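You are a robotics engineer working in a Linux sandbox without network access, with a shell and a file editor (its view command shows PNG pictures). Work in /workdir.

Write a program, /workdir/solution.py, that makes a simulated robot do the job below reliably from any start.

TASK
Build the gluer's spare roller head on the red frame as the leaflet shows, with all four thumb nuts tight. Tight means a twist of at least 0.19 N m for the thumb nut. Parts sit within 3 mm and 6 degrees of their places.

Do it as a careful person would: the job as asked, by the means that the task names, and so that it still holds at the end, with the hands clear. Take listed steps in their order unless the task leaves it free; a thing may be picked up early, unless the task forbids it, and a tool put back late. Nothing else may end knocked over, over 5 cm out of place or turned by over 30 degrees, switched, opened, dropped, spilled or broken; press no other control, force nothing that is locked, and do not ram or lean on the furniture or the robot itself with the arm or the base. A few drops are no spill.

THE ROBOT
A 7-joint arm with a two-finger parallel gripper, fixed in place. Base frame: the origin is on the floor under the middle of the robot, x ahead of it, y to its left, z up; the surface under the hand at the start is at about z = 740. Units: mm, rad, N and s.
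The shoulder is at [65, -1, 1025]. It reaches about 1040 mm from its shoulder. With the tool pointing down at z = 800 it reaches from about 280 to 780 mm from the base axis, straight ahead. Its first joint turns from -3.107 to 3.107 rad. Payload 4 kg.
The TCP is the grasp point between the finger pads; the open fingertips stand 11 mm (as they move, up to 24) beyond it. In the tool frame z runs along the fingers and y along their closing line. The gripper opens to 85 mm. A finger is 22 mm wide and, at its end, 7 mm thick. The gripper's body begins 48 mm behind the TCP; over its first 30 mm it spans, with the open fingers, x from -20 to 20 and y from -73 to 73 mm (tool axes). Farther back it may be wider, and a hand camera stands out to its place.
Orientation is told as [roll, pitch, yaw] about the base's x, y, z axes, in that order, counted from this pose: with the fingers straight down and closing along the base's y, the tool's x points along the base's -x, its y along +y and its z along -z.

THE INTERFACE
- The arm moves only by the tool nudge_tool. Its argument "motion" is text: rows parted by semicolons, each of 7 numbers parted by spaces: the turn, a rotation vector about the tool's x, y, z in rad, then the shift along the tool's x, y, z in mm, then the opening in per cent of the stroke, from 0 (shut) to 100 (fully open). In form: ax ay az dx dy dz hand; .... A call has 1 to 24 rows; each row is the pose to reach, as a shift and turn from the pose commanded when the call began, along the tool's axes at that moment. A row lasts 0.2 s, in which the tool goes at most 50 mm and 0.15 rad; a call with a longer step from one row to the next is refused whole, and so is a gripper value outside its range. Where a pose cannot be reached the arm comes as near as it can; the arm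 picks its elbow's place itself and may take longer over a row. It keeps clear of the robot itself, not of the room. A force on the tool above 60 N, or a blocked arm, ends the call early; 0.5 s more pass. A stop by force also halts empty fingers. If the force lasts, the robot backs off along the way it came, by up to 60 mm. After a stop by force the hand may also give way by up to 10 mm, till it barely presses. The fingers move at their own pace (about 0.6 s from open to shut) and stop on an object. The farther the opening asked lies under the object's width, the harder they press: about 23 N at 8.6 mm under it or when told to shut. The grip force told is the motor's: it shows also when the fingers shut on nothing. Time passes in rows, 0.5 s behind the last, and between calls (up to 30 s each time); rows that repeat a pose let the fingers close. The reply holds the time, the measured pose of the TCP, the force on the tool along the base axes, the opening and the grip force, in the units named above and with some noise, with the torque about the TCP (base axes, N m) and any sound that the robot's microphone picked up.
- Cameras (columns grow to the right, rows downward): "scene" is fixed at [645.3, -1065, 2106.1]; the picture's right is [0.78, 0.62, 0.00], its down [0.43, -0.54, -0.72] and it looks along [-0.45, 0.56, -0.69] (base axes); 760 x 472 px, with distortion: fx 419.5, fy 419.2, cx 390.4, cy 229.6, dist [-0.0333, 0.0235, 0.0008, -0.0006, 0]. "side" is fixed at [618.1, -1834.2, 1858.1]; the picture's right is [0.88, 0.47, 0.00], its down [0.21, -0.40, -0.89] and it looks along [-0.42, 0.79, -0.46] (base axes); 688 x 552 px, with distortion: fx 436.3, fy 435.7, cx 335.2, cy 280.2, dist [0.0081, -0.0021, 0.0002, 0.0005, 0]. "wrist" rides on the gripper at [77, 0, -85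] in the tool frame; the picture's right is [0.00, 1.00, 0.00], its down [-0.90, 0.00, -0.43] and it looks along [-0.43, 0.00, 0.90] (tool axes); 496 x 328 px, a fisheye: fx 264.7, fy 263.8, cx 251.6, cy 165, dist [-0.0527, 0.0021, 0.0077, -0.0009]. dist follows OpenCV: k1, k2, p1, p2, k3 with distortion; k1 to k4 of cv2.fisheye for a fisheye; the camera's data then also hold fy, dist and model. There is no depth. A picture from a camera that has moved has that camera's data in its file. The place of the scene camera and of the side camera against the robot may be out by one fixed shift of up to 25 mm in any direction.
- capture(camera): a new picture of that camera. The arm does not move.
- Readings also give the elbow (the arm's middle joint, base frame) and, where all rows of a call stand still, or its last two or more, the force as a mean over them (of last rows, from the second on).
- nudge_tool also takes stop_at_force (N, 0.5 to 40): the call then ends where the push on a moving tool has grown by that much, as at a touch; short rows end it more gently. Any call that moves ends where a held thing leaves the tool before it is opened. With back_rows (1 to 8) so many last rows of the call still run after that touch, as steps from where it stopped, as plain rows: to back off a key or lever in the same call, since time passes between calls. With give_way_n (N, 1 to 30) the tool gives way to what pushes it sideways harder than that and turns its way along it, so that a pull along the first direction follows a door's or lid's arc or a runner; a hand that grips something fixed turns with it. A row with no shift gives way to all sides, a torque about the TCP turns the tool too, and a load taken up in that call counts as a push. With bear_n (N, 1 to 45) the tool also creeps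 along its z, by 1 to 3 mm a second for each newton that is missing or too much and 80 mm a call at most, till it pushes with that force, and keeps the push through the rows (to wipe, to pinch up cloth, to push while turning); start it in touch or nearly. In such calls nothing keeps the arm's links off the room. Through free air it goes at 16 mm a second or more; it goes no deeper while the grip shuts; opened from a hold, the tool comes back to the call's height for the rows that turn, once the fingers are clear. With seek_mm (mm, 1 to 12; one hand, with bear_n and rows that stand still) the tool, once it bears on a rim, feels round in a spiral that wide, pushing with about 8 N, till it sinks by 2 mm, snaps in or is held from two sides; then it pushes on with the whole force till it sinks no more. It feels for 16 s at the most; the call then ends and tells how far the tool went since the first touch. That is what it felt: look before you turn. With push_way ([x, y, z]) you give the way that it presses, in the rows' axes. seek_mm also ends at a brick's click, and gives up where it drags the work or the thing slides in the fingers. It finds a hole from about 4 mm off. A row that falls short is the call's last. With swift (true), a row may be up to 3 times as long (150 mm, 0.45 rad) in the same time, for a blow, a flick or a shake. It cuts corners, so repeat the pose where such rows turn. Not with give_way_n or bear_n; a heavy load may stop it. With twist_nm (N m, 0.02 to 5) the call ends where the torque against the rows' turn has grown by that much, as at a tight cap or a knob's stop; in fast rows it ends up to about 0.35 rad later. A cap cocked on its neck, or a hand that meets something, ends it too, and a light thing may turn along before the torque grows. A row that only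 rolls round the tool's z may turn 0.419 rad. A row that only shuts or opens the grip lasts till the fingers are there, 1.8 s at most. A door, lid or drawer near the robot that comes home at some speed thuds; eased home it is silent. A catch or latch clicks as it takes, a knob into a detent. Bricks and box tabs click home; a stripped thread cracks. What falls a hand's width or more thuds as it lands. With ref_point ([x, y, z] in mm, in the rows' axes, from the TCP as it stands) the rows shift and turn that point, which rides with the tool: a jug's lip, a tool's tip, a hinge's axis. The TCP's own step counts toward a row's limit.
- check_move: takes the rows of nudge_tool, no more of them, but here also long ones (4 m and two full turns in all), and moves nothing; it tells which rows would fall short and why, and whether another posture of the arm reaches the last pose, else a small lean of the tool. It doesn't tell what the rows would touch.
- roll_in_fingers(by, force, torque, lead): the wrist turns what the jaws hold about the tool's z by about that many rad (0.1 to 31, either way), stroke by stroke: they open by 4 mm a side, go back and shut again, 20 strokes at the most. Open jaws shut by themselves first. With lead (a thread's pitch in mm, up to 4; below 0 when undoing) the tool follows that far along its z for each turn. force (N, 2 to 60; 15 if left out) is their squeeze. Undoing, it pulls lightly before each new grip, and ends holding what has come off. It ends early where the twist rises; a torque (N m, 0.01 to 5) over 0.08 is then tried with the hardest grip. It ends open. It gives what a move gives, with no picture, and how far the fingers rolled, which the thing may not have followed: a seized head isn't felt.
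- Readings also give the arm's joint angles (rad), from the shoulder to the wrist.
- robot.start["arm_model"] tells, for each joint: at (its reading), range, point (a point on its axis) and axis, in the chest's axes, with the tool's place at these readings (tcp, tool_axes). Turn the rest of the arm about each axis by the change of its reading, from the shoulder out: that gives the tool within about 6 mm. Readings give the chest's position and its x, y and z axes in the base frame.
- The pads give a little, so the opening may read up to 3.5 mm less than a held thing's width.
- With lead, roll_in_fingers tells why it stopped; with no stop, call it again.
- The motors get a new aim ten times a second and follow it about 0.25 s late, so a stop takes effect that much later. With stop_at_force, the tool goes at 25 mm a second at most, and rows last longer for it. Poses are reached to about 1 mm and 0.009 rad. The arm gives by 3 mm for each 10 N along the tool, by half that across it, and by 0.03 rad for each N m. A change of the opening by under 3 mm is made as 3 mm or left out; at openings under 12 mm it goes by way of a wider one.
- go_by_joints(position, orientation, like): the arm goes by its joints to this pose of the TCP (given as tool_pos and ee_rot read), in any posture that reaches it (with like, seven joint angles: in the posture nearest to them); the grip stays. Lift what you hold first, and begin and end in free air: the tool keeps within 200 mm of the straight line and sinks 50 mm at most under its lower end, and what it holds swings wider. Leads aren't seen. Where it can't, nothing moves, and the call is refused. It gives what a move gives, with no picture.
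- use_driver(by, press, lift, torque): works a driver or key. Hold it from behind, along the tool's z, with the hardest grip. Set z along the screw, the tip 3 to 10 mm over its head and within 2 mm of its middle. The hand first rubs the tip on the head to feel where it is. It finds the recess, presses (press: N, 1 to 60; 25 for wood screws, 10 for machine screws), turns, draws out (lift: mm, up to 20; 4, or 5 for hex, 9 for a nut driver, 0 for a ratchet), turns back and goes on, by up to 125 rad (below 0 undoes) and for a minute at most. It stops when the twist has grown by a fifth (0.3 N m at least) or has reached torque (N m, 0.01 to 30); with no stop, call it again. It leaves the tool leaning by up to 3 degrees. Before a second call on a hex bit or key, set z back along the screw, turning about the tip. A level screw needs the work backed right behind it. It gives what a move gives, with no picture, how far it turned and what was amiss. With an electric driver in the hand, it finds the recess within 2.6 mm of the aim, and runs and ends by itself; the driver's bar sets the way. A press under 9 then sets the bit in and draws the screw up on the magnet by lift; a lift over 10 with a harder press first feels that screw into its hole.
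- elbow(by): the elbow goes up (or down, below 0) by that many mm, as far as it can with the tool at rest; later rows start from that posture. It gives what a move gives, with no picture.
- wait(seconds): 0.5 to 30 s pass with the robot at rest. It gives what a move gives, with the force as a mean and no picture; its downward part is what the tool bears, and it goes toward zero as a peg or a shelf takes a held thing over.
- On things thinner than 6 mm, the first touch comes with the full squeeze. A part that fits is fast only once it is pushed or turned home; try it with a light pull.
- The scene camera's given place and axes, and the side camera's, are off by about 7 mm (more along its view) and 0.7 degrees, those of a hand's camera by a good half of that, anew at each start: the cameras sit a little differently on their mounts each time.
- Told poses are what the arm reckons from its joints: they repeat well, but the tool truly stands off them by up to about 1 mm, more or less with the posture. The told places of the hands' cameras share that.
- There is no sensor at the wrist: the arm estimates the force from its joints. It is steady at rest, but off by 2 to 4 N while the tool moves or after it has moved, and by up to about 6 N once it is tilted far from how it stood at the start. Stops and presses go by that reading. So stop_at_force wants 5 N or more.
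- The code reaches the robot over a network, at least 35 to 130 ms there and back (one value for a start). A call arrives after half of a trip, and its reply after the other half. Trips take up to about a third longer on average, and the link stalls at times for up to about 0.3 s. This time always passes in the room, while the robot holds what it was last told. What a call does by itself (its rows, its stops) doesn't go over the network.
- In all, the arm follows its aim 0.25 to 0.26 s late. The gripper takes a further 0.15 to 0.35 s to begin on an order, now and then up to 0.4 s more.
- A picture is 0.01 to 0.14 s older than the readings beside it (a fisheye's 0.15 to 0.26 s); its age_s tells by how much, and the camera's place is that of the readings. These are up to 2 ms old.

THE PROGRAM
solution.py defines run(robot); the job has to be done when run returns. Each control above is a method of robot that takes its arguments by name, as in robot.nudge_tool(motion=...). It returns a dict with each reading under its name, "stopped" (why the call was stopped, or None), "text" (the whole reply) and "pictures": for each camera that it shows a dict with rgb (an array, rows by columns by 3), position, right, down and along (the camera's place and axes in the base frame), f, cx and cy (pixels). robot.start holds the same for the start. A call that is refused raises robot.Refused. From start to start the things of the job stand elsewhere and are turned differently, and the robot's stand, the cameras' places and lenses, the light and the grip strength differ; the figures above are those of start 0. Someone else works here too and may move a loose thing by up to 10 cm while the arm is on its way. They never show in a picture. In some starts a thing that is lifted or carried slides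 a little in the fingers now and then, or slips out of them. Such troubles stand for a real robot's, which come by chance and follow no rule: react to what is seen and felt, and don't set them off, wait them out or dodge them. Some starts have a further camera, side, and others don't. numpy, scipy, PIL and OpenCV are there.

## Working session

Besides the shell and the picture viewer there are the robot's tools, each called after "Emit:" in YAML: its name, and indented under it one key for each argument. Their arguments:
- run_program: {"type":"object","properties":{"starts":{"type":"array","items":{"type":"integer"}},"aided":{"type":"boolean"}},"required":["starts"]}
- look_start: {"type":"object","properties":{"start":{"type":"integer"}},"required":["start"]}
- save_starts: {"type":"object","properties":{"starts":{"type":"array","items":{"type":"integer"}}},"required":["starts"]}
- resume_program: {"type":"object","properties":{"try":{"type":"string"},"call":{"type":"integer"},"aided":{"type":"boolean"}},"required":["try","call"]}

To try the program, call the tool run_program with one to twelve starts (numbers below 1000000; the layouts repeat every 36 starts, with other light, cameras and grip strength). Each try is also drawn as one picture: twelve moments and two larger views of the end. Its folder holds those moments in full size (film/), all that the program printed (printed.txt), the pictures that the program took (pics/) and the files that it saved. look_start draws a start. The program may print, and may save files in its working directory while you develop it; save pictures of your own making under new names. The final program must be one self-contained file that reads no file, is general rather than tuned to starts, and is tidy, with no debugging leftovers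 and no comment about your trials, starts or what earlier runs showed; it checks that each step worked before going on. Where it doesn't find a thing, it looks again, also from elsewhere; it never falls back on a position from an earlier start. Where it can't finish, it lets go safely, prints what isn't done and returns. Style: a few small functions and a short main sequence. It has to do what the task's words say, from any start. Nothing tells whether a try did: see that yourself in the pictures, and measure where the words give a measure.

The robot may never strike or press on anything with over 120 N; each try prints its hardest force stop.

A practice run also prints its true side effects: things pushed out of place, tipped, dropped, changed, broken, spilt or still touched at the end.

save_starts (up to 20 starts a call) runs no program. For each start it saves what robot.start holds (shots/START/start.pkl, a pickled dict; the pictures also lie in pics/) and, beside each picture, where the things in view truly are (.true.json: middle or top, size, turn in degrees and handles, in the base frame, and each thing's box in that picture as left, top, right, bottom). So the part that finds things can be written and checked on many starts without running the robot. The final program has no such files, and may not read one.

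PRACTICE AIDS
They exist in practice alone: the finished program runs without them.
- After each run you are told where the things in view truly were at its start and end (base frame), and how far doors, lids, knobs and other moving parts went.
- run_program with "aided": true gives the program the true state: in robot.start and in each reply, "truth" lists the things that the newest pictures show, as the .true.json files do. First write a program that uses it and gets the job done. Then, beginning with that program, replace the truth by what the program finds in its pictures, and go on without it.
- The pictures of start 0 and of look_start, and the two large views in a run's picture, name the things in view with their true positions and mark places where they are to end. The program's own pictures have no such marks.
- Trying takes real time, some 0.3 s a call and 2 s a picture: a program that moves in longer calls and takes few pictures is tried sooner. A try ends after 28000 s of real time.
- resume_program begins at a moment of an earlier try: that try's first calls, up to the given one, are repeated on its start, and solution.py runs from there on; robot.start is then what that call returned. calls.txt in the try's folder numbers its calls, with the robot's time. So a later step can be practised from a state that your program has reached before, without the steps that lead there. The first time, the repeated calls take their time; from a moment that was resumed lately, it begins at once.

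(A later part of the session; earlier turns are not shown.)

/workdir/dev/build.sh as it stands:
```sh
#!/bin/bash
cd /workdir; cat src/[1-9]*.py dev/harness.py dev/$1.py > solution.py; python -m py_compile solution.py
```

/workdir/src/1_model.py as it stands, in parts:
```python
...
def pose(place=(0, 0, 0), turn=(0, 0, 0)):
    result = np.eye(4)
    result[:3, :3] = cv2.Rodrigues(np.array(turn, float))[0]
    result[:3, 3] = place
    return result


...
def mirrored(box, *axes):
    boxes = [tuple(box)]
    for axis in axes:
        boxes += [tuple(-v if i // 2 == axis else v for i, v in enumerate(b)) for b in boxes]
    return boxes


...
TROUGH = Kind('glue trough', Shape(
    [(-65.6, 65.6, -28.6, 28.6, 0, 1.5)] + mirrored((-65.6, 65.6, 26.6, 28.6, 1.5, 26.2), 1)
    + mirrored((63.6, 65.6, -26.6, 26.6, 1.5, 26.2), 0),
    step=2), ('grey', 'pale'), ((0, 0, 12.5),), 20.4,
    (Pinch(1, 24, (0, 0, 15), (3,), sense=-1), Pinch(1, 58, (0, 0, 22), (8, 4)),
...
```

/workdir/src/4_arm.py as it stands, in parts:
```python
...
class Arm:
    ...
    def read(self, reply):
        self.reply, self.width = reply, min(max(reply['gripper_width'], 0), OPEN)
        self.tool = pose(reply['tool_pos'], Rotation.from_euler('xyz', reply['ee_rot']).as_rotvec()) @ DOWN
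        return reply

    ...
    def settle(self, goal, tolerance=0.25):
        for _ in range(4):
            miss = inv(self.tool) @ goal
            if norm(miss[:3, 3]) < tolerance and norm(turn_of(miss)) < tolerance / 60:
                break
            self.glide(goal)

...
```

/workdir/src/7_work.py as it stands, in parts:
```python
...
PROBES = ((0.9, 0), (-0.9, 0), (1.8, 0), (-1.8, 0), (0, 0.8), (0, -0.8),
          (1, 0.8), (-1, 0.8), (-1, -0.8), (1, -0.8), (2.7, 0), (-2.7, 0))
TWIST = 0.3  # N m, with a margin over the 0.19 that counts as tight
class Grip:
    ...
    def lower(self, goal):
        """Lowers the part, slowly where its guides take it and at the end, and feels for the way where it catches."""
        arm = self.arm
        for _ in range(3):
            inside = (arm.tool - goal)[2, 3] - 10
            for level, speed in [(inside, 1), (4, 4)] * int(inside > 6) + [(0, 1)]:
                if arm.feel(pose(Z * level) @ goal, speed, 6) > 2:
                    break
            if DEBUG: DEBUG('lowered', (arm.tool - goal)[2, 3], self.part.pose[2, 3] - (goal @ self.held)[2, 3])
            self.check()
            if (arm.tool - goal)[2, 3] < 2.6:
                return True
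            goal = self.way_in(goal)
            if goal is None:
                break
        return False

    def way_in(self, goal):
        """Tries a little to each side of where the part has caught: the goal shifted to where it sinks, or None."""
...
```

```bash
cd /workdir && python - <<'E'
def sub(f,a,b,n=1):
    s=open(f).read(); assert s.count(a)>=1,(f,a); open(f,'w').write(s.replace(a,b,n))
f='src/1_model.py'
sub(f,"""    [(-65.6, 65.6, -28.6, 28.6, 0, 1.5)] + mirrored((-65.6, 65.6, 26.6, 28.6, 1.5, 26.2), 1)
    + mirrored((63.6, 65.6, -26.6, 26.6, 1.5, 26.2), 0),
""","""    [(-65.6, 65.6, -28.6, 28.6, 0.8, 2.3)] + mirrored((-65.6, 65.6, 26.6, 28.6, 2.3, 27), 1)
    + mirrored((63.6, 65.6, -26.6, 26.6, 2.3, 27), 0),
""")
sub(f,"((0, 0, 12.5),), 20.4,","((0, 0, 13.7),), 21,")
f='src/7_work.py'
sub(f,"(1, 0.8), (-1, 0.8), (-1, -0.8), (1, -0.8), (2.7, 0), (-2.7, 0))","(1, 0.8), (-1, 0.8), (-1, -0.8), (1, -0.8), (0, 1.6), (0, -1.6), (2.7, 0), (-2.7, 0))")
sub(f,"""            if (arm.tool - goal)[2, 3] < 2.6:
                return True
            goal = self.way_in(goal)
            if goal is None:
                break
        return False
""","""            if (arm.tool - goal)[2, 3] < 3:
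                return True
            aim = self.way_in(goal)
            if aim is None:
                arm.settle(pose(Z * (arm.tool - goal)[2, 3]) @ goal)
                return (arm.tool - goal)[2, 3] < 5
            goal = aim
        return False
""")
E
dev/build.sh none; rm -rf runs/01[0-8]_*/pics runs/019_*/pics
```

```text
(no output)
```

Emit:
run_program:
  starts: [2,5,6,7,9,10,13,17,18,19]

```text
start 2: the program ran to its end; ended at 49 s after 26 calls; force stops 0; side effects: none; picture: runs/021_start2/film.png
truly, at the start (base frame, mm): roller frame middle [463.0, -18.0, 823.0], turned 94.0 degrees; glue trough middle [644.0, -359.0, 762.0], turned -60.0 degrees; short bearing block middle [438.0, 185.0, 760.0], turned -90.0 degrees; tall bearing block middle [428.0, 398.0, 773.0], turned -78.0 degrees; keeper block middle [454.0, 241.0, 759.0], turned 152.0 degrees; green buffer middle [419.0, 319.0, 758.0], turned 58.0 degrees; bridge bar middle [370.0, 365.0, 763.0], turned 0.0 degrees; short bearing block middle [332.0, -330.0, 757.0], turned -51.0 degrees; tall bearing block middle [430.0, -292.0, 773.0], turned 48.0 degrees; keeper block middle [444.0, -369.0, 759.0], turned 77.0 degrees; green buffer middle [426.0, -409.0, 758.0], turned -92.0 degrees; bridge bar middle [370.0, -225.0, 763.0], turned 0.0 degrees; ribbed glue roller middle [522.0, 275.0, 775.0], turned -90.0 degrees; chrome roller middle [522.0, -315.0, 775.0], turned -90.0 degrees; brass feed plate middle [649.0, 222.0, 756.0], turned -130.0 degrees; stripper comb middle [685.0, -193.0, 753.0], turned -170.0 degrees
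truly, at the end (base frame, mm): roller frame middle [463.0, -18.0, 823.0], turned 94.0 degrees; glue trough middle [644.0, -359.0, 762.0], turned -60.0 degrees; short bearing block middle [438.0, 185.0, 760.0], turned -90.0 degrees; tall bearing block middle [428.0, 398.0, 773.0], turned -78.0 degrees; keeper block middle [454.0, 241.0, 759.0], turned 152.0 degrees; green buffer middle [419.0, 319.0, 758.0], turned 58.0 degrees; bridge bar middle [370.0, 365.0, 763.0], turned 0.0 degrees; short bearing block middle [332.0, -330.0, 757.0], turned -51.0 degrees; tall bearing block middle [430.0, -292.0, 773.0], turned 48.0 degrees; keeper block middle [444.0, -369.0, 759.0], turned 77.0 degrees; green buffer middle [426.0, -409.0, 758.0], turned -92.0 degrees; bridge bar middle [370.0, -225.0, 763.0], turned 0.0 degrees; ribbed glue roller middle [522.0, 275.0, 775.0], turned -90.0 degrees; chrome roller middle [522.0, -315.0, 775.0], turned -90.0 degrees; brass feed plate middle [649.0, 222.0, 756.0], turned -130.0 degrees; stripper comb middle [685.0, -193.0, 753.0], turned -170.0 degrees
Stopped: the red frame is not to be seen. Not built in: glue trough, short bearing block, short bearing block, ribbed glue roller, stripper comb, feed plate, tall bearing block, tall bearing block, chrome roller, keeper block, keeper block, green buffer, green buffer, bridge bar, bridge bar, thumb nut, thumb nut, thumb nut, thumb nut

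start 5: the program ran to its end; ended at 952 s after 626 calls; force stops 0; side effects: none; picture: runs/021_start5/film.png
truly, at the start (base frame, mm): roller frame middle [420.0, 381.0, 823.0], turned -134.0 degrees; glue trough middle [812.0, 194.0, 762.0], turned -45.0 degrees; short bearing block middle [294.0, 480.0, 760.0], turned -111.0 degrees; tall bearing block middle [130.0, 590.0, 773.0], turned -72.0 degrees; keeper block middle [164.0, 449.0, 758.0], turned 148.0 degrees; green buffer middle [227.0, 493.0, 758.0], turned 41.0 degrees; bridge bar middle [108.0, 549.0, 763.0], turned 46.0 degrees; short bearing block middle [575.0, 186.0, 760.0], turned -45.0 degrees; tall bearing block middle [581.0, 71.0, 773.0], turned 173.0 degrees; keeper block middle [637.0, 6.0, 759.0], turned -140.0 degrees; green buffer middle [595.0, 141.0, 758.0], turned 69.0 degrees; bridge bar middle [527.0, 138.0, 763.0], turned 45.0 degrees; ribbed glue roller middle [278.0, 594.0, 775.0], turned -44.0 degrees; chrome roller middle [698.0, 182.0, 775.0], turned -45.0 degrees; brass feed plate middle [333.0, 710.0, 760.0], turned -42.0 degrees; stripper comb middle [753.0, 354.0, 753.0], turned -94.0 degrees
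truly, at the end (base frame, mm): roller frame middle [420.0, 381.0, 823.0], turned -134.0 degrees; glue trough middle [424.0, 380.0, 773.0], turned -135.0 degrees; short bearing block middle [294.0, 480.0, 760.0], turned -111.0 degrees; tall bearing block middle [130.0, 590.0, 773.0], turned -72.0 degrees; keeper block middle [164.0, 449.0, 758.0], turned 148.0 degrees; green buffer middle [227.0, 493.0, 758.0], turned 41.0 degrees; bridge bar middle [108.0, 549.0, 763.0], turned 46.0 degrees; short bearing block middle [575.0, 186.0, 760.0], turned -45.0 degrees; tall bearing block middle [581.0, 71.0, 773.0], turned 173.0 degrees; keeper block middle [637.0, 6.0, 759.0], turned -140.0 degrees; green buffer middle [595.0, 141.0, 758.0], turned 69.0 degrees; bridge bar middle [527.0, 138.0, 763.0], turned 45.0 degrees; ribbed glue roller middle [278.0, 594.0, 775.0], turned -44.0 degrees; chrome roller middle [698.0, 182.0, 775.0], turned -45.0 degrees; brass feed plate middle [333.0, 710.0, 760.0], turned -42.0 degrees; stripper comb middle [753.0, 354.0, 753.0], turned -94.0 degrees
Stopped: there is no way to take hold of the glue trough. Not built in: glue trough, short bearing block, short bearing block, ribbed glue roller, stripper comb, feed plate, tall bearing block, tall bearing block, chrome roller, keeper block, keeper block, green buffer, green buffer, bridge bar, bridge bar, thumb nut, thumb nut, thumb nut, thumb nut

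start 6: the program crashed; ended at 2456 s after 1118 calls; force stops 0; side effects: none; picture: runs/021_start6/film.png
truly, at the start (base frame, mm): roller frame middle [467.0, 209.0, 823.0], turned 35.0 degrees; glue trough middle [794.0, 204.0, 753.0], turned -39.0 degrees; short bearing block middle [333.0, 324.0, 760.0], turned 120.0 degrees; tall bearing block middle [185.0, 426.0, 773.0], turned -40.0 degrees; keeper block middle [224.0, 409.0, 759.0], turned -43.0 degrees; green buffer middle [107.0, 366.0, 749.0], turned 63.0 degrees; bridge bar middle [112.0, 420.0, 763.0], turned 47.0 degrees; short bearing block middle [575.0, 45.0, 760.0], turned -45.0 degrees; tall bearing block middle [639.0, -19.0, 773.0], turned -45.0 degrees; keeper block middle [691.0, -40.0, 759.0], turned 53.0 degrees; green buffer middle [598.0, 7.0, 758.0], turned -105.0 degrees; bridge bar middle [527.0, -4.0, 763.0], turned 45.0 degrees; ribbed glue roller middle [282.0, 470.0, 775.0], turned -43.0 degrees; chrome roller middle [698.0, 40.0, 775.0], turned -45.0 degrees; brass feed plate middle [445.0, 501.0, 756.0], turned -102.0 degrees; stripper comb middle [709.0, 157.0, 765.0], turned -45.0 degrees
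truly, at the end (base frame, mm): roller frame middle [467.0, 209.0, 823.0], turned 35.0 degrees; glue trough middle [467.0, 210.0, 767.0], turned 35.0 degrees; short bearing block middle [537.0, 258.0, 791.0], turned 35.0 degrees; tall bearing block middle [397.0, 160.0, 826.0], turned -145.0 degrees; keeper block middle [397.0, 160.0, 859.0], turned -145.0 degrees; green buffer middle [397.0, 159.0, 872.0], turned -76.0 degrees; bridge bar middle [398.0, 161.0, 887.0], turned -145.0 degrees; short bearing block middle [397.0, 161.0, 791.0], turned -145.0 degrees; tall bearing block middle [537.0, 258.0, 826.0], turned -145.0 degrees; keeper block middle [537.0, 257.0, 859.0], turned 35.0 degrees; green buffer middle [536.0, 258.0, 872.0], turned -168.0 degrees; bridge bar middle [537.0, 258.0, 887.0], turned 35.0 degrees; ribbed glue roller middle [467.0, 209.0, 792.0], turned -145.0 degrees; chrome roller middle [467.0, 210.0, 839.0], turned 35.0 degrees; brass feed plate middle [497.0, 168.0, 818.0], turned 35.0 degrees; stripper comb middle [438.0, 251.0, 818.0], turned 35.0 degrees
Traceback (most recent call last):
  File "solution.py", line 1711, in run
    try: _run(robot)
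         ~~~~^^^^^^^
  File "solution.py", line 1645, in run
    look_over(arm, bench)
    ~~~~~~~~~^^^^^^^^^^^^
  File "solution.py", line 1623, in look_over
    bench.follow_frame(views)
    ~~~~~~~~~~~~~~~~~~^^^^^^^
  File "solution.py", line 678, in follow_frame
    best = best_of(FRAME, [fit(FRAME.shape, last, views, STANDING, others)], views, others)
                           ~~~^^^^^^^^^^^^^^^^^^^^^^^^^^^^^^^^^^^^^^^^^^^^
  File "solution.py", line 482, in fit
    points, across, miss, weight = (np.concatenate(part) for part in zip(*terms))
    ^^^^^^^^^^^^^^^^^^^^^^^^^^^^
ValueError: not enough values to unpack (expected 4, got 0)

start 7: the program crashed; ended at 3568 s after 1849 calls; force stops 0; side effects: none; picture: runs/021_start7/film.png
truly, at the start (base frame, mm): roller frame middle [432.0, 231.0, 823.0], turned -144.0 degrees; glue trough middle [836.0, 68.0, 762.0], turned -151.0 degrees; short bearing block middle [361.0, 353.0, 760.0], turned 131.0 degrees; tall bearing block middle [129.0, 465.0, 773.0], turned 162.0 degrees; keeper block middle [215.0, 369.0, 759.0], turned 89.0 degrees; green buffer middle [169.0, 402.0, 758.0], turned 118.0 degrees; bridge bar middle [110.0, 414.0, 763.0], turned 45.0 degrees; short bearing block middle [598.0, 51.0, 760.0], turned -141.0 degrees; tall bearing block middle [634.0, -39.0, 773.0], turned 5.0 degrees; keeper block middle [684.0, -71.0, 759.0], turned -46.0 degrees; green buffer middle [587.0, -64.0, 758.0], turned -45.0 degrees; bridge bar middle [527.0, -4.0, 763.0], turned 45.0 degrees; ribbed glue roller middle [281.0, 457.0, 775.0], turned -45.0 degrees; chrome roller middle [698.0, 40.0, 775.0], turned -45.0 degrees; brass feed plate middle [405.0, 528.0, 756.0], turned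 -178.0 degrees; stripper comb middle [787.0, 187.0, 752.0], turned -60.0 degrees
truly, at the end (base frame, mm): roller frame middle [429.0, 230.0, 823.0], turned -145.0 degrees; glue trough middle [429.0, 231.0, 767.0], turned -145.0 degrees; short bearing block middle [359.0, 181.0, 791.0], turned 35.0 degrees; tall bearing block middle [359.0, 181.0, 826.0], turned 35.0 degrees; keeper block middle [359.0, 181.0, 859.0], turned 35.0 degrees; green buffer middle [359.0, 180.0, 872.0], turned 13.0 degrees; bridge bar middle [497.0, 279.0, 887.0], turned -145.0 degrees; short bearing block middle [499.0, 280.0, 791.0], turned -145.0 degrees; tall bearing block middle [498.0, 279.0, 826.0], turned 35.0 degrees; keeper block middle [498.0, 279.0, 859.0], turned -145.0 degrees; green buffer middle [498.0, 280.0, 872.0], turned -77.0 degrees; bridge bar middle [358.0, 181.0, 887.0], turned 35.0 degrees; ribbed glue roller middle [430.0, 231.0, 792.0], turned -145.0 degrees; chrome roller middle [429.0, 231.0, 839.0], turned 35.0 degrees; brass feed plate middle [399.0, 271.0, 818.0], turned -145.0 degrees; stripper comb middle [458.0, 188.0, 818.0], turned -145.0 degrees
p36 the short bearing block is not in the fingers
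p77 the tall bearing block is not in the fingers
p103 the tall bearing block does not go into its place
p118 the tall bearing block is not where it was
p183 the green buffer is not in the fingers
p219 the thumb nut is not in the fingers
p225 the fingers got no grip on the thumb nut
Traceback (most recent call last):
  File "solution.py", line 1711, in run
    try: _run(robot)
         ~~~~^^^^^^^
  File "solution.py", line 1645, in run
    look_over(arm, bench)
    ~~~~~~~~~^^^^^^^^^^^^
  File "solution.py", line 1623, in look_over
    bench.follow_frame(views)
    ~~~~~~~~~~~~~~~~~~^^^^^^^
  File "solution.py", line 678, in follow_frame
    best = best_of(FRAME, [fit(FRAME.shape, last, views, STANDING, others)], views, others)
                           ~~~^^^^^^^^^^^^^^^^^^^^^^^^^^^^^^^^^^^^^^^^^^^^
  File "solution.py", line 482, in fit
    points, across, miss, weight = (np.concatenate(part) for part in zip(*terms))
    ^^^^^^^^^^^^^^^^^^^^^^^^^^^^
ValueError: not enough values to unpack (expected 4, got 0)

start 9: the program ran to its end; ended at 400 s after 247 calls; force stops 0; side effects: none; picture: runs/021_start9/film.png
truly, at the start (base frame, mm): roller frame middle [480.0, 281.0, 823.0], turned -126.0 degrees; glue trough middle [777.0, 88.0, 762.0], turned -45.0 degrees; short bearing block middle [386.0, 383.0, 751.0], turned -59.0 degrees; tall bearing block middle [116.0, 504.0, 773.0], turned -45.0 degrees; keeper block middle [188.0, 396.0, 759.0], turned -164.0 degrees; green buffer middle [186.0, 468.0, 758.0], turned -119.0 degrees; bridge bar middle [68.0, 456.0, 763.0], turned 45.0 degrees; short bearing block middle [545.0, 35.0, 760.0], turned 50.0 degrees; tall bearing block middle [628.0, 7.0, 773.0], turned -175.0 degrees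; keeper block middle [667.0, -47.0, 759.0], turned -45.0 degrees; green buffer middle [588.0, 53.0, 758.0], turned 148.0 degrees; bridge bar middle [491.0, 32.0, 763.0], turned 45.0 degrees; ribbed glue roller middle [239.0, 499.0, 775.0], turned -45.0 degrees; chrome roller middle [663.0, 76.0, 775.0], turned -45.0 degrees; brass feed plate middle [400.0, 579.0, 752.0], turned 118.0 degrees; stripper comb middle [682.0, 221.0, 763.0], turned 132.0 degrees
truly, at the end (base frame, mm): roller frame middle [480.0, 281.0, 823.0], turned -126.0 degrees; glue trough middle [484.0, 282.0, 773.0], turned 54.0 degrees; short bearing block middle [386.0, 383.0, 751.0], turned -59.0 degrees; tall bearing block middle [116.0, 504.0, 773.0], turned -45.0 degrees; keeper block middle [188.0, 396.0, 759.0], turned -164.0 degrees; green buffer middle [186.0, 468.0, 758.0], turned -119.0 degrees; bridge bar middle [68.0, 456.0, 763.0], turned 45.0 degrees; short bearing block middle [545.0, 35.0, 760.0], turned 50.0 degrees; tall bearing block middle [628.0, 7.0, 773.0], turned -175.0 degrees; keeper block middle [667.0, -47.0, 759.0], turned -45.0 degrees; green buffer middle [588.0, 53.0, 758.0], turned 148.0 degrees; bridge bar middle [491.0, 32.0, 763.0], turned 45.0 degrees; ribbed glue roller middle [239.0, 499.0, 775.0], turned -45.0 degrees; chrome roller middle [663.0, 76.0, 775.0], turned -45.0 degrees; brass feed plate middle [400.0, 579.0, 752.0], turned 118.0 degrees; stripper comb middle [682.0, 221.0, 763.0], turned 132.0 degrees
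Stopped: there is no way to take hold of the glue trough. Not built in: glue trough, short bearing block, short bearing block, ribbed glue roller, stripper comb, feed plate, tall bearing block, tall bearing block, chrome roller, keeper block, keeper block, green buffer, green buffer, bridge bar, bridge bar, thumb nut, thumb nut, thumb nut, thumb nut

start 10: the program crashed; ended at 2918 s after 1406 calls; force stops 0; side effects: none; picture: runs/021_start10/film.png
truly, at the start (base frame, mm): roller frame middle [400.0, 419.0, 823.0], turned 50.0 degrees; glue trough middle [759.0, 218.0, 762.0], turned 45.0 degrees; short bearing block middle [274.0, 482.0, 760.0], turned -36.0 degrees; tall bearing block middle [103.0, 590.0, 773.0], turned -78.0 degrees; keeper block middle [141.0, 524.0, 759.0], turned 58.0 degrees; green buffer middle [63.0, 474.0, 749.0], turned -168.0 degrees; bridge bar middle [39.0, 555.0, 763.0], turned 45.0 degrees; short bearing block middle [498.0, 162.0, 760.0], turned -24.0 degrees; tall bearing block middle [569.0, 125.0, 773.0], turned -43.0 degrees; keeper block middle [597.0, 70.0, 759.0], turned -73.0 degrees; green buffer middle [633.0, 120.0, 758.0], turned 131.0 degrees; bridge bar middle [457.0, 137.0, 763.0], turned 47.0 degrees; ribbed glue roller middle [210.0, 599.0, 775.0], turned -45.0 degrees; chrome roller middle [626.0, 187.0, 775.0], turned -43.0 degrees; brass feed plate middle [324.0, 670.0, 756.0], turned -166.0 degrees; stripper comb middle [628.0, 331.0, 762.0], turned 43.0 degrees
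truly, at the end (base frame, mm): roller frame middle [400.0, 419.0, 823.0], turned 50.0 degrees; glue trough middle [398.0, 422.0, 773.0], turned 50.0 degrees; short bearing block middle [454.0, 484.0, 791.0], turned 50.0 degrees; tall bearing block middle [455.0, 484.0, 826.0], turned 49.0 degrees; keeper block middle [455.0, 483.0, 859.0], turned 50.0 degrees; green buffer middle [455.0, 483.0, 872.0], turned -117.0 degrees; bridge bar middle [344.0, 354.0, 887.0], turned 50.0 degrees; short bearing block middle [345.0, 354.0, 791.0], turned 50.0 degrees; tall bearing block middle [345.0, 354.0, 826.0], turned 50.0 degrees; keeper block middle [345.0, 354.0, 859.0], turned 50.0 degrees; green buffer middle [344.0, 353.0, 872.0], turned -108.0 degrees; bridge bar middle [454.0, 484.0, 887.0], turned -130.0 degrees; ribbed glue roller middle [400.0, 418.0, 793.0], turned -130.0 degrees; chrome roller middle [400.0, 419.0, 839.0], turned 50.0 degrees; brass feed plate middle [439.0, 386.0, 818.0], turned 50.0 degrees; stripper comb middle [360.0, 452.0, 818.0], turned 50.0 degrees
p150 the fingers got no grip on the thumb nut
p154 the thumb nut is not where it was
Traceback (most recent call last):
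  File "solution.py", line 1711, in run
    try: _run(robot)
         ~~~~^^^^^^^
  File "solution.py", line 1645, in run
    look_over(arm, bench)
    ~~~~~~~~~^^^^^^^^^^^^
  File "solution.py", line 1623, in look_over
    bench.follow_frame(views)
    ~~~~~~~~~~~~~~~~~~^^^^^^^
  File "solution.py", line 678, in follow_frame
    best = best_of(FRAME, [fit(FRAME.shape, last, views, STANDING, others)], views, others)
                           ~~~^^^^^^^^^^^^^^^^^^^^^^^^^^^^^^^^^^^^^^^^^^^^
  File "solution.py", line 482, in fit
    points, across, miss, weight = (np.concatenate(part) for part in zip(*terms))
    ^^^^^^^^^^^^^^^^^^^^^^^^^^^^
ValueError: not enough values to unpack (expected 4, got 0)

start 13: the program ran to its end; ended at 722 s after 449 calls; force stops 0; side effects: none; picture: runs/021_start13/film.png
truly, at the start (base frame, mm): roller frame middle [375.0, 361.0, 823.0], turned 43.0 degrees; glue trough middle [804.0, 270.0, 758.0], turned -135.0 degrees; short bearing block middle [255.0, 470.0, 760.0], turned -116.0 degrees; tall bearing block middle [185.0, 507.0, 773.0], turned -3.0 degrees; keeper block middle [146.0, 567.0, 759.0], turned -98.0 degrees; green buffer middle [78.0, 618.0, 758.0], turned 134.0 degrees; bridge bar middle [39.0, 555.0, 763.0], turned 45.0 degrees; short bearing block middle [511.0, 201.0, 760.0], turned 155.0 degrees; tall bearing block middle [588.0, 147.0, 773.0], turned 126.0 degrees; keeper block middle [641.0, 86.0, 759.0], turned 6.0 degrees; green buffer middle [525.0, 74.0, 758.0], turned -45.0 degrees; bridge bar middle [465.0, 135.0, 763.0], turned 45.0 degrees; ribbed glue roller middle [210.0, 599.0, 775.0], turned -45.0 degrees; chrome roller middle [636.0, 177.0, 775.0], turned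 -45.0 degrees; brass feed plate middle [303.0, 780.0, 747.0], turned -15.0 degrees; stripper comb middle [722.0, 303.0, 758.0], turned -117.0 degrees
truly, at the end (base frame, mm): roller frame middle [375.0, 361.0, 823.0], turned 43.0 degrees; glue trough middle [374.0, 365.0, 773.0], turned -137.0 degrees; short bearing block middle [255.0, 470.0, 760.0], turned -116.0 degrees; tall bearing block middle [185.0, 507.0, 773.0], turned -3.0 degrees; keeper block middle [146.0, 567.0, 759.0], turned -98.0 degrees; green buffer middle [78.0, 618.0, 758.0], turned 134.0 degrees; bridge bar middle [39.0, 555.0, 763.0], turned 45.0 degrees; short bearing block middle [511.0, 201.0, 760.0], turned 155.0 degrees; tall bearing block middle [588.0, 147.0, 773.0], turned 126.0 degrees; keeper block middle [641.0, 86.0, 759.0], turned 6.0 degrees; green buffer middle [525.0, 74.0, 758.0], turned -45.0 degrees; bridge bar middle [465.0, 135.0, 763.0], turned 45.0 degrees; ribbed glue roller middle [210.0, 599.0, 775.0], turned -45.0 degrees; chrome roller middle [636.0, 177.0, 775.0], turned -45.0 degrees; brass feed plate middle [303.0, 780.0, 747.0], turned -15.0 degrees; stripper comb middle [722.0, 303.0, 758.0], turned -117.0 degrees
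Stopped: there is no way to take hold of the glue trough. Not built in: glue trough, short bearing block, short bearing block, ribbed glue roller, stripper comb, feed plate, tall bearing block, tall bearing block, chrome roller, keeper block, keeper block, green buffer, green buffer, bridge bar, bridge bar, thumb nut, thumb nut, thumb nut, thumb nut

start 17: the program crashed; ended at 2695 s after 1261 calls; force stops 0; side effects: none; picture: runs/021_start17/film.png
truly, at the start (base frame, mm): roller frame middle [423.0, 430.0, 823.0], turned -143.0 degrees; glue trough middle [813.0, 332.0, 758.0], turned 34.0 degrees; short bearing block middle [308.0, 549.0, 757.0], turned 70.0 degrees; tall bearing block middle [87.0, 674.0, 773.0], turned -45.0 degrees; keeper block middle [115.0, 562.0, 759.0], turned -10.0 degrees; green buffer middle [91.0, 508.0, 749.0], turned 142.0 degrees; bridge bar middle [39.0, 626.0, 763.0], turned 45.0 degrees; short bearing block middle [523.0, 243.0, 760.0], turned -1.0 degrees; tall bearing block middle [571.0, 173.0, 773.0], turned -69.0 degrees; keeper block middle [580.0, 68.0, 759.0], turned 152.0 degrees; green buffer middle [499.0, 163.0, 758.0], turned 44.0 degrees; bridge bar middle [456.0, 209.0, 763.0], turned 45.0 degrees; ribbed glue roller middle [210.0, 670.0, 775.0], turned -45.0 degrees; chrome roller middle [627.0, 252.0, 775.0], turned -45.0 degrees; brass feed plate middle [280.0, 776.0, 761.0], turned -119.0 degrees; stripper comb middle [687.0, 407.0, 754.0], turned 169.0 degrees
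truly, at the end (base frame, mm): roller frame middle [423.0, 430.0, 823.0], turned -143.0 degrees; glue trough middle [422.0, 430.0, 767.0], turned 37.0 degrees; short bearing block middle [355.0, 380.0, 791.0], turned -143.0 degrees; tall bearing block middle [491.0, 482.0, 826.0], turned 37.0 degrees; keeper block middle [355.0, 380.0, 859.0], turned 37.0 degrees; green buffer middle [491.0, 482.0, 872.0], turned -131.0 degrees; bridge bar middle [491.0, 482.0, 887.0], turned 37.0 degrees; short bearing block middle [491.0, 482.0, 791.0], turned 37.0 degrees; tall bearing block middle [355.0, 379.0, 826.0], turned 37.0 degrees; keeper block middle [491.0, 482.0, 859.0], turned -143.0 degrees; green buffer middle [355.0, 380.0, 872.0], turned -165.0 degrees; bridge bar middle [355.0, 379.0, 887.0], turned -143.0 degrees; ribbed glue roller middle [423.0, 432.0, 792.0], turned -143.0 degrees; chrome roller middle [423.0, 431.0, 839.0], turned 37.0 degrees; brass feed plate middle [392.0, 471.0, 818.0], turned -143.0 degrees; stripper comb middle [453.0, 390.0, 818.0], turned -143.0 degrees
Traceback (most recent call last):
  File "solution.py", line 1711, in run
    try: _run(robot)
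         ~~~~^^^^^^^
  File "solution.py", line 1645, in run
    look_over(arm, bench)
    ~~~~~~~~~^^^^^^^^^^^^
  File "solution.py", line 1623, in look_over
    bench.follow_frame(views)
    ~~~~~~~~~~~~~~~~~~^^^^^^^
  File "solution.py", line 678, in follow_frame
    best = best_of(FRAME, [fit(FRAME.shape, last, views, STANDING, others)], views, others)
                           ~~~^^^^^^^^^^^^^^^^^^^^^^^^^^^^^^^^^^^^^^^^^^^^
  File "solution.py", line 482, in fit
    points, across, miss, weight = (np.concatenate(part) for part in zip(*terms))
    ^^^^^^^^^^^^^^^^^^^^^^^^^^^^
ValueError: not enough values to unpack (expected 4, got 0)

start 18: the program ran to its end; ended at 911 s after 542 calls; force stops 0; side effects: none; picture: runs/021_start18/film.png
truly, at the start (base frame, mm): roller frame middle [462.0, 295.0, 823.0], turned -48.0 degrees; glue trough middle [796.0, 150.0, 762.0], turned 161.0 degrees; short bearing block middle [288.0, 418.0, 760.0], turned -48.0 degrees; tall bearing block middle [167.0, 551.0, 773.0], turned -48.0 degrees; keeper block middle [173.0, 388.0, 756.0], turned 1.0 degrees; green buffer middle [280.0, 463.0, 758.0], turned 99.0 degrees; bridge bar middle [117.0, 505.0, 763.0], turned 42.0 degrees; short bearing block middle [568.0, 101.0, 760.0], turned -28.0 degrees; tall bearing block middle [677.0, 39.0, 773.0], turned -43.0 degrees; keeper block middle [702.0, 0.0, 759.0], turned -44.0 degrees; green buffer middle [586.0, 17.0, 758.0], turned -44.0 degrees; bridge bar middle [524.0, 75.0, 763.0], turned 46.0 degrees; ribbed glue roller middle [290.0, 541.0, 775.0], turned -48.0 degrees; chrome roller middle [694.0, 123.0, 775.0], turned -44.0 degrees; brass feed plate middle [435.0, 538.0, 756.0],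 turned 25.0 degrees; stripper comb middle [721.0, 278.0, 759.0], turned 12.0 degrees
truly, at the end (base frame, mm): roller frame middle [462.0, 295.0, 823.0], turned -48.0 degrees; glue trough middle [471.0, 295.0, 787.0], turned 149.0 degrees; short bearing block middle [288.0, 418.0, 760.0], turned -48.0 degrees; tall bearing block middle [167.0, 551.0, 773.0], turned -48.0 degrees; keeper block middle [173.0, 388.0, 756.0], turned 1.0 degrees; bridge bar middle [117.0, 505.0, 763.0], turned 42.0 degrees; short bearing block middle [568.0, 101.0, 760.0], turned -28.0 degrees; tall bearing block middle [677.0, 39.0, 773.0], turned -43.0 degrees; keeper block middle [702.0, 0.0, 759.0], turned -44.0 degrees; green buffer middle [586.0, 17.0, 758.0], turned -44.0 degrees; bridge bar middle [524.0, 75.0, 763.0], turned 46.0 degrees; ribbed glue roller middle [290.0, 541.0, 775.0], turned -48.0 degrees; chrome roller middle [694.0, 123.0, 775.0], turned -44.0 degrees; brass feed plate middle [435.0, 538.0, 756.0], turned 25.0 degrees; stripper comb middle [721.0, 278.0, 759.0], turned 12.0 degrees; thumb nut middle [200.0, 517.0, 756.0], turned 160.0 degrees
p30 the glue trough has shifted too far in the fingers
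p42 the glue trough is not in the fingers
Stopped: the glue trough is not in the fingers. Not built in: glue trough, short bearing block, short bearing block, ribbed glue roller, stripper comb, feed plate, tall bearing block, tall bearing block, chrome roller, keeper block, keeper block, green buffer, green buffer, bridge bar, bridge bar, thumb nut, thumb nut, thumb nut, thumb nut

start 19: the program ran to its end; ended at 1962 s after 1218 calls; force stops 0; side effects: none; picture: runs/021_start19/film.png
truly, at the start (base frame, mm): roller frame middle [451.0, 427.0, 823.0], turned -46.0 degrees; glue trough middle [808.0, 354.0, 753.0], turned 94.0 degrees; short bearing block middle [311.0, 469.0, 750.0], turned 124.0 degrees; tall bearing block middle [141.0, 514.0, 773.0], turned 122.0 degrees; keeper block middle [122.0, 652.0, 759.0], turned 70.0 degrees; green buffer middle [235.0, 552.0, 758.0], turned -66.0 degrees; bridge bar middle [74.0, 590.0, 763.0], turned 45.0 degrees; short bearing block middle [540.0, 221.0, 760.0], turned -45.0 degrees; tall bearing block middle [612.0, 45.0, 773.0], turned -76.0 degrees; keeper block middle [667.0, 94.0, 759.0], turned -45.0 degrees; green buffer middle [579.0, 199.0, 758.0], turned 58.0 degrees; bridge bar middle [491.0, 173.0, 763.0], turned 45.0 degrees; ribbed glue roller middle [245.0, 634.0, 775.0], turned -45.0 degrees; chrome roller middle [663.0, 217.0, 775.0], turned -45.0 degrees; brass feed plate middle [402.0, 731.0, 752.0], turned 102.0 degrees; stripper comb middle [673.0, 334.0, 765.0], turned -45.0 degrees
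truly, at the end (base frame, mm): roller frame middle [452.0, 425.0, 823.0], turned -46.0 degrees; glue trough middle [453.0, 425.0, 767.0], turned 134.0 degrees; short bearing block middle [393.0, 486.0, 791.0], turned 134.0 degrees; tall bearing block middle [393.0, 486.0, 826.0], turned 134.0 degrees; keeper block middle [299.0, 569.0, 787.0], turned 1.0 degrees; green buffer middle [235.0, 552.0, 758.0], turned -66.0 degrees; bridge bar middle [74.0, 590.0, 763.0], turned 45.0 degrees; short bearing block middle [511.0, 364.0, 791.0], turned -46.0 degrees; tall bearing block middle [512.0, 364.0, 826.0], turned -46.0 degrees; keeper block middle [512.0, 364.0, 859.0], turned -46.0 degrees; green buffer middle [579.0, 198.0, 758.0], turned 58.0 degrees; bridge bar middle [491.0, 173.0, 763.0], turned 45.0 degrees; ribbed glue roller middle [453.0, 424.0, 792.0], turned -46.0 degrees; chrome roller middle [452.0, 425.0, 839.0], turned 134.0 degrees; brass feed plate middle [416.0, 389.0, 818.0], turned -46.0 degrees; stripper comb middle [489.0, 461.0, 818.0], turned -46.0 degrees
p69 the fingers got no grip on the feed plate
p114 the keeper block is not in the fingers
Stopped: the keeper block is not in the fingers. Not built in: keeper block, green buffer, green buffer, bridge bar, bridge bar, thumb nut, thumb nut, thumb nut, thumb nut
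```

```bash
cd /workdir; for s in 5 9 10 13 18 6 7 17 19; do echo "--- $s"; awk '/== short|== ribbed/{exit} /w24/{f=1} f{print}' runs/021_start$s/log.txt | cut -c1-120 | awk '/probe/{printf "%s,%s:%s ", $3,$4,$6; p=1; next} {if(p)print ""; p=0; print}' | head -19; done
```

```text
--- 5
p22 plan w24 o10 lean0 c0.2 > w24 o16 lean0 c0.5 at [420. 381. 754.] tip [ 0.  0. 12.] True
p22 grip 0.36 29.7 0.1
p23 hand [-0.3 -0.2  0.   0.   0.   0. ] e0.66
p23 frame [ 0.1 -0.4 -0.1 -0.1] e0.57 l1330
p24 hand [0.1 0.  0.  0.  0.  0. ] e0.61
p24 frame [-0.2 -0.4  0.   0. ] e0.51 l2731
p24 lowered 3.16 11.51
0.9,0:3.36 -0.9,0:3.26 1.8,0:2.26 -1.8,0:3.26 0,0.8:2.76 0,-0.8:3.36 1,0.8:3.06 -1,0.8:2.36 -1,-0.8:3.46 1,-0.8:2.86 0,1.6:2.96 0,-1.6:3.56 2.7,0:3.06 -2.7,0:2.36 
p26 frame [0.  0.6 0.2 0. ] e0.59 l7234
p26 check shift 3.5 tilt 2.7 [-0.8 -0.4  3.4] e0.63 l3039
p29 == glue trough [422. 383. 771.] tilt 3 merit 0.67 t 373.7
p29 check shift 4.3 tilt 2.8 [-2.6 -0.1  3.4] e1.00 l0
p29 plan w24 o10 lean0 c0.5 > w24 o16 lean0 c0.5 at [420. 381. 754.] tip [ 0.  0. 12.] True
p29 grip 0.71 30.4 0.0
p30 hand [-0.2  0.   0.   0.  -0.   0. ] e0.41 SLID [ 3.3 -0.2  1.5  0.4  4.5 -0.1] e0.64
p30 frame [ 0.1 -0.3 -0.2 -0. ] e0.60 l1233
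p31 hand [ 0.  0.  0.  0. -0. -0.] e0.60
p31 frame [-0.  -0.3  0.1  0. ] e0.48 l2930
p31 lowered 2.73 11.71
--- 9
p22 plan w24 o10 lean0 c0.1 > w24 o16 lean0 c0.5 at [481. 282. 754.] tip [ 0.  0. 12.] True
p22 grip 0.74 30.4 0.0
p23 hand [-0.3  0.1  0.   0.  -0.   0. ] e0.55 SLID [-0.2  0.  -0.1  0.3 -1.6  0.1] e0.78
p23 frame [ 0.3 -0.3 -0.1 -0.2] e0.59 l1598
p24 hand [-0.  0. -0.  0. -0.  0.] e0.70
p24 frame [0.2 0.3 0.2 0.3] e0.45 l3026
p24 lowered 3.31 11.61
0.9,0:3.51 -0.9,0:4.91 1.8,0:4.61 -1.8,0:4.51 0,0.8:4.81 0,-0.8:4.11 1,0.8:4.31 -1,0.8:4.41 -1,-0.8:4.21 1,-0.8:4.01 0,1.6:4.31 0,-1.6:4.01 2.7,0:3.01 -2.7,0:3.61 
p26 frame [-0.4 -0.2 -0.3  0.1] e0.57 l7998
p26 check shift 5.4 tilt 5.5 [-1.4  2.4  4.6] e0.67 l2473
p29 == glue trough [485. 282. 773.] tilt 7 merit 0.63 t 399.4
p29 check shift 6.9 tilt 7.4 [-2.5  3.2  5.6] e1.00 l0
p29 end 221 MB 92 cpu
--- 10
p22 plan w24 o10 lean0 c0.0 > w24 o16 lean0 c0.5 at [400. 419. 754.] tip [ 0.  0. 12.] True
p22 grip 0.42 30.0 0.1
p23 hand [-0.2  0.5  0.   0.  -0.   0. ] e0.55 SLID [-0.8  0.3  0.6 -1.  -1.2  0. ] e0.71
p23 frame [-0.5  0.2 -0.1 -0.1] e0.54 l1458
p24 hand [ 0.1  0.2 -0.  -0.  -0.  -0. ] e0.64
p24 frame [ 0.4 -0.5  0.1  0.3] e0.49 l2769
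p24 lowered 2.76 11.19
p26 frame [-0.3  0.2 -0.2 -0.1] e0.57 l7369
p26 check shift 2.9 tilt 5.0 [ 0.4 -0.2  2.9] e0.74 l2895
p29 == glue trough [400. 419. 771.] tilt 6 merit 0.60 t 265.9
p29 check shift 3.8 tilt 5.5 [ 0.7 -0.1  3.7] e1.00 l0
p29 plan w24 o10 lean0 c0.5 > w24 o16 lean0 c0.5 at [400. 419. 753.] tip [ 0.  0. 12.] True
p29 grip 0.48 30.0 0.1
p30 hand [-0.4  0.3  0.  -0.  -0.  -0. ] e0.36 SLID [-1.2  0.8 16.2 -0.2 -0.5 -0. ] e0.49
p30 frame [ 0.1  0.3  0.2 -0.1] e0.53 l1662
p31 hand [ 0.  0.  0.  0. -0. -0.] e0.47
p31 frame [-0.2 -0.6  0.1  0.2] e0.44 l3101
p31 lowered 0.33 11.13
p33 frame [ 0.3  0.5 -0.3 -0.1] e0.57 l7303
--- 13
p22 plan w24 o10 lean0 c0.0 > w24 o16 lean0 c0.5 at [374. 362. 754.] tip [ 0.  0. 12.] True
p22 grip 0.61 30.4 0.0
p23 hand [ 0.6  0.1 -0.   0.  -0.   0. ] e0.72
p23 frame [-0.2 -0.  -0.  -0.1] e0.53 l1308
p24 hand [ 0.  0. -0.  0. -0.  0.] e0.67
p24 frame [ 0.1 -0.1  0.1  0.1] e0.52 l2573
p24 lowered 3.54 10.86
0.9,0:3.44 -0.9,0:4.34 1.8,0:3.64 -1.8,0:4.84 0,0.8:4.44 0,-0.8:4.64 1,0.8:4.64 -1,0.8:4.24 -1,-0.8:4.14 1,-0.8:4.04 0,1.6:3.94 0,-1.6:4.04 2.7,0:3.54 -2.7,0:4.74 
p26 frame [-0.   0.   0.1  0.1] e0.56 l6967
p26 check shift 7.0 tilt 0.2 [1.6 2.2 6.5] e0.51 l3057
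p29 == glue trough [374. 366. 773.] tilt 6 merit 0.61 t 376.7
p29 check shift 6.8 tilt 6.1 [2.  3.4 5.5] e1.00 l0
p29 plan w24 o10 lean0 c0.4 > w24 o16 lean0 c0.5 at [375. 362. 754.] tip [ 0.  0. 12.] True
p29 grip 0.57 29.4 0.0
p30 hand [-0.1 -0.4 -0.   0.   0.   0. ] e0.24 SLID [-0.  -0.5 15.   0.4  0.9 -0.2] e0.47
p30 frame [-0.3  0.2 -0.2 -0.2] e0.44 l1706
p31 hand [ 0. -0.  0.  0. -0. -0.] e0.46
p31 frame [ 0.1 -0.4  0.   0.2] e0.48 l2850
p31 lowered 0.1 10.68
--- 18
p22 plan w24 o10 lean0 c0.0 > w24 o16 lean0 c0.5 at [462. 295. 754.] tip [ 0.  0. 12.] True
p22 grip 0.83 30.5 0.1
p23 hand [-0.2 -0.1 -0.  -0.   0.  -0. ] e0.48 SLID [-1.5  0.2  3.5  0.5 -2.9  0.1] e0.55
p23 frame [-0.4 -0.2 -0.1  0.1] e0.55 l1535
p24 hand [ 0.  0.  0.  0. -0.  0.] e0.59
p24 frame [ 0.2 -0.1  0.1 -0.1] e0.57 l2799
p24 lowered 0.29 11.02
p26 frame [ 0.   0.3 -0.2 -0.1] e0.59 l7458
p26 check shift 3.0 tilt 3.3 [ 0.5 -0.2  3. ] e0.71 l2999
p29 == glue trough [462. 294. 771.] tilt 3 merit 0.70 t 266.1
p29 check shift 3.2 tilt 3.3 [ 0.7 -0.3  3.2] e1.00 l0
p29 plan w24 o10 lean0 c0.5 > w24 o16 lean0 c0.5 at [462. 295. 754.] tip [ 0.  0. 12.] True
p29 grip 1.46 30.0 0.1
p30 hand [-0.7  0.4 -0.  -0.   0.  -0. ] e0.38 SLID [-2.2 -0.  -4.4  0.1 -6.9 -0.1] e0.54
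p30 frame [-0.  -0.2  0.2  0.2] e0.52 l1560
p30 headroom 3.15
p30 TROUBLE the glue trough has shifted too far in the fingers
p30 again missing [] 224 MB 76 cpu
p33 == glue trough [462. 295. 770.] tilt 3 merit 0.70 t 323.3
--- 6
p22 plan w24 o10 lean0 c0.0 > w24 o16 lean0 c0.5 at [466. 209. 754.] tip [ 0.  0. 12.] True
p22 grip 0.9 30.4 0.0
p23 hand [-0.1  0.2  0.   0.   0.  -0. ] e0.66
p23 frame [-0.1 -0.1 -0.  -0.1] e0.59 l1421
p24 hand [ 0.1  0.1  0.   0.   0.  -0. ] e0.65
p24 frame [ 0.1 -0.4  0.   0.2] e0.52 l2728
p24 lowered 1.77 11.55
p26 frame [ 0.1  0.6 -0.2  0.1] e0.57 l6989
p26 check shift 0.5 tilt 0.3 [ 0.3  0.3 -0. ] e0.70 l2817
--- 7
p22 plan w24 o10 lean0 c0.0 > w24 o16 lean0 c0.5 at [432. 230. 754.] tip [ 0.  0. 12.] True
p22 grip 0.46 30.1 0.0
p23 hand [-0.4 -0.1 -0.   0.  -0.  -0. ] e0.64
p23 frame [ 0.3 -0.2 -0.  -0. ] e0.63 l1464
p24 hand [ 0. -0. -0.  0. -0.  0.] e0.62
p24 frame [0.2 0.4 0.3 0.1] e0.53 l2865
p24 lowered 2.74 10.73
p26 frame [-0.6 -0.1 -0.1  0.1] e0.52 l6920
p26 check shift 3.4 tilt 2.6 [ 0.3 -0.   3.4] e0.70 l2869
p29 == glue trough [432. 230. 771.] tilt 3 merit 0.66 t 268.4
p29 check shift 3.2 tilt 2.6 [ 0.5 -0.   3.2] e1.00 l0
p29 plan w24 o10 lean0 c0.5 > w24 o16 lean0 c0.5 at [432. 230. 754.] tip [ 0.  0. 12.] True
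p29 grip 0.65 29.4 0.1
p30 hand [-0.1 -0.2 -0.   0.   0.  -0. ] e0.61 SLID [-0.8 -0.3 -0.7  0.7 -2.  -0.1] e0.73
p30 frame [ 0.3 -0.1 -0.1 -0.2] e0.56 l1533
p31 hand [ 0. -0.  0.  0. -0. -0.] e0.67
p31 frame [ 0.  -0.1  0.3  0.1] e0.51 l2687
p31 lowered 1.14 11.48
p33 frame [-0.3  0.2 -0.2  0.1] e0.55 l7035
--- 17
p22 plan w24 o10 lean0 c0.0 > w24 o16 lean0 c0.5 at [423. 431. 754.] tip [ 0.  0. 12.] True
p22 grip 0.6 29.6 0.0
p23 hand [-0. -0. -0.  0. -0. -0.] e0.59
p23 frame [ 0.3 -0.1 -0.1 -0.2] e0.52 l1447
p24 hand [-0. -0. -0.  0. -0. -0.] e0.55
p24 frame [0.2 0.6 0.1 0.2] e0.56 l2950
p24 lowered 3.04 11.1
0.9,0:3.34 -0.9,0:3.24 1.8,0:3.04 -1.8,0:3.54 0,0.8:3.54 0,-0.8:2.94 1,0.8:3.14 -1,0.8:3.64 -1,-0.8:4.64 1,-0.8:4.64 0,1.6:4.64 0,-1.6:5.44 2.7,0:3.94 -2.7,0:2.54 
p26 frame [-0.5 -0.5 -0.   0.1] e0.57 l7205
p26 check shift 0.8 tilt 0.2 [0.5 0.5 0.1] e0.76 l2871
--- 19
p22 plan w24 o10 lean0 c0.0 > w24 o16 lean0 c0.5 at [451. 426. 754.] tip [ 0.  0. 12.] True
p22 grip 0.37 30.4 0.0
p23 hand [ 0.4  0.1 -0.  -0.   0.   0. ] e0.60 SLID [ 0.4  0.3 -1.3 -0.1 -0.3 -0.1] e0.75
p23 frame [ 0.4  0.3 -0.1  0.1] e0.62 l1379
p24 hand [ 0. -0.  0. -0. -0. -0.] e0.67
p24 frame [-0.5  0.   0.1 -0.1] e0.55 l2700
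p24 lowered 4.67 11.06
0.9,0:5.37 -0.9,0:5.47 1.8,0:5.57 -1.8,0:5.77 0,0.8:5.87 0,-0.8:5.87 1,0.8:6.37 -1,0.8:6.57 -1,-0.8:6.37 1,-0.8:6.37 0,1.6:6.87 0,-1.6:5.57 2.7,0:6.07 -2.7,0:3.37 
p24 lowered 3.37 11.06
0.9,0:4.17 -0.9,0:3.47 1.8,0:3.87 -1.8,0:3.47 0,0.8:4.67 0,-0.8:6.27 1,0.8:9.97 -1,0.8:10.27 -1,-0.8:10.07 1,-0.8:10.27 0,1.6:10.17 0,-1.6:10.17 2.7,0:10.07 -2.7,0:10.17 
p25 hand [ 1.  -1.2 -0.  -0.  -0.  -0. ] e0.43 SLID [-0.   0.3 13.4 -0.5  0.7 -0.1] e0.57
p25 frame [ 0.1  0.  -0.   0. ] e0.56 l2873
p26 hand [ 0.1 -1.5  0.  -0.  -0.  -0. ] e0.37 SLID [-0.4 -0.  14.2  0.2 -2.2  0.1] e0.65
p26 frame [ 0.  -0.1  0.1 -0.1] e0.54 l2848
p27 hand [ 0.  -1.4  0.  -0.   0.  -0. ] e0.35 SLID [-0.2 -0.3 13.9  0.4 -2.1  0.1] e0.70
p27 frame [-0.2 -0.1 -0.1 -0. ] e0.57 l2878
p27 lowered 0.04 -2.24
p29 frame [ 0.5 -0.3  0.   0.2] e0.53 l6891
p29 check shift 0.3 tilt 1.5 [ 0.2  0.1 -0.2] e0.75 l2869
```

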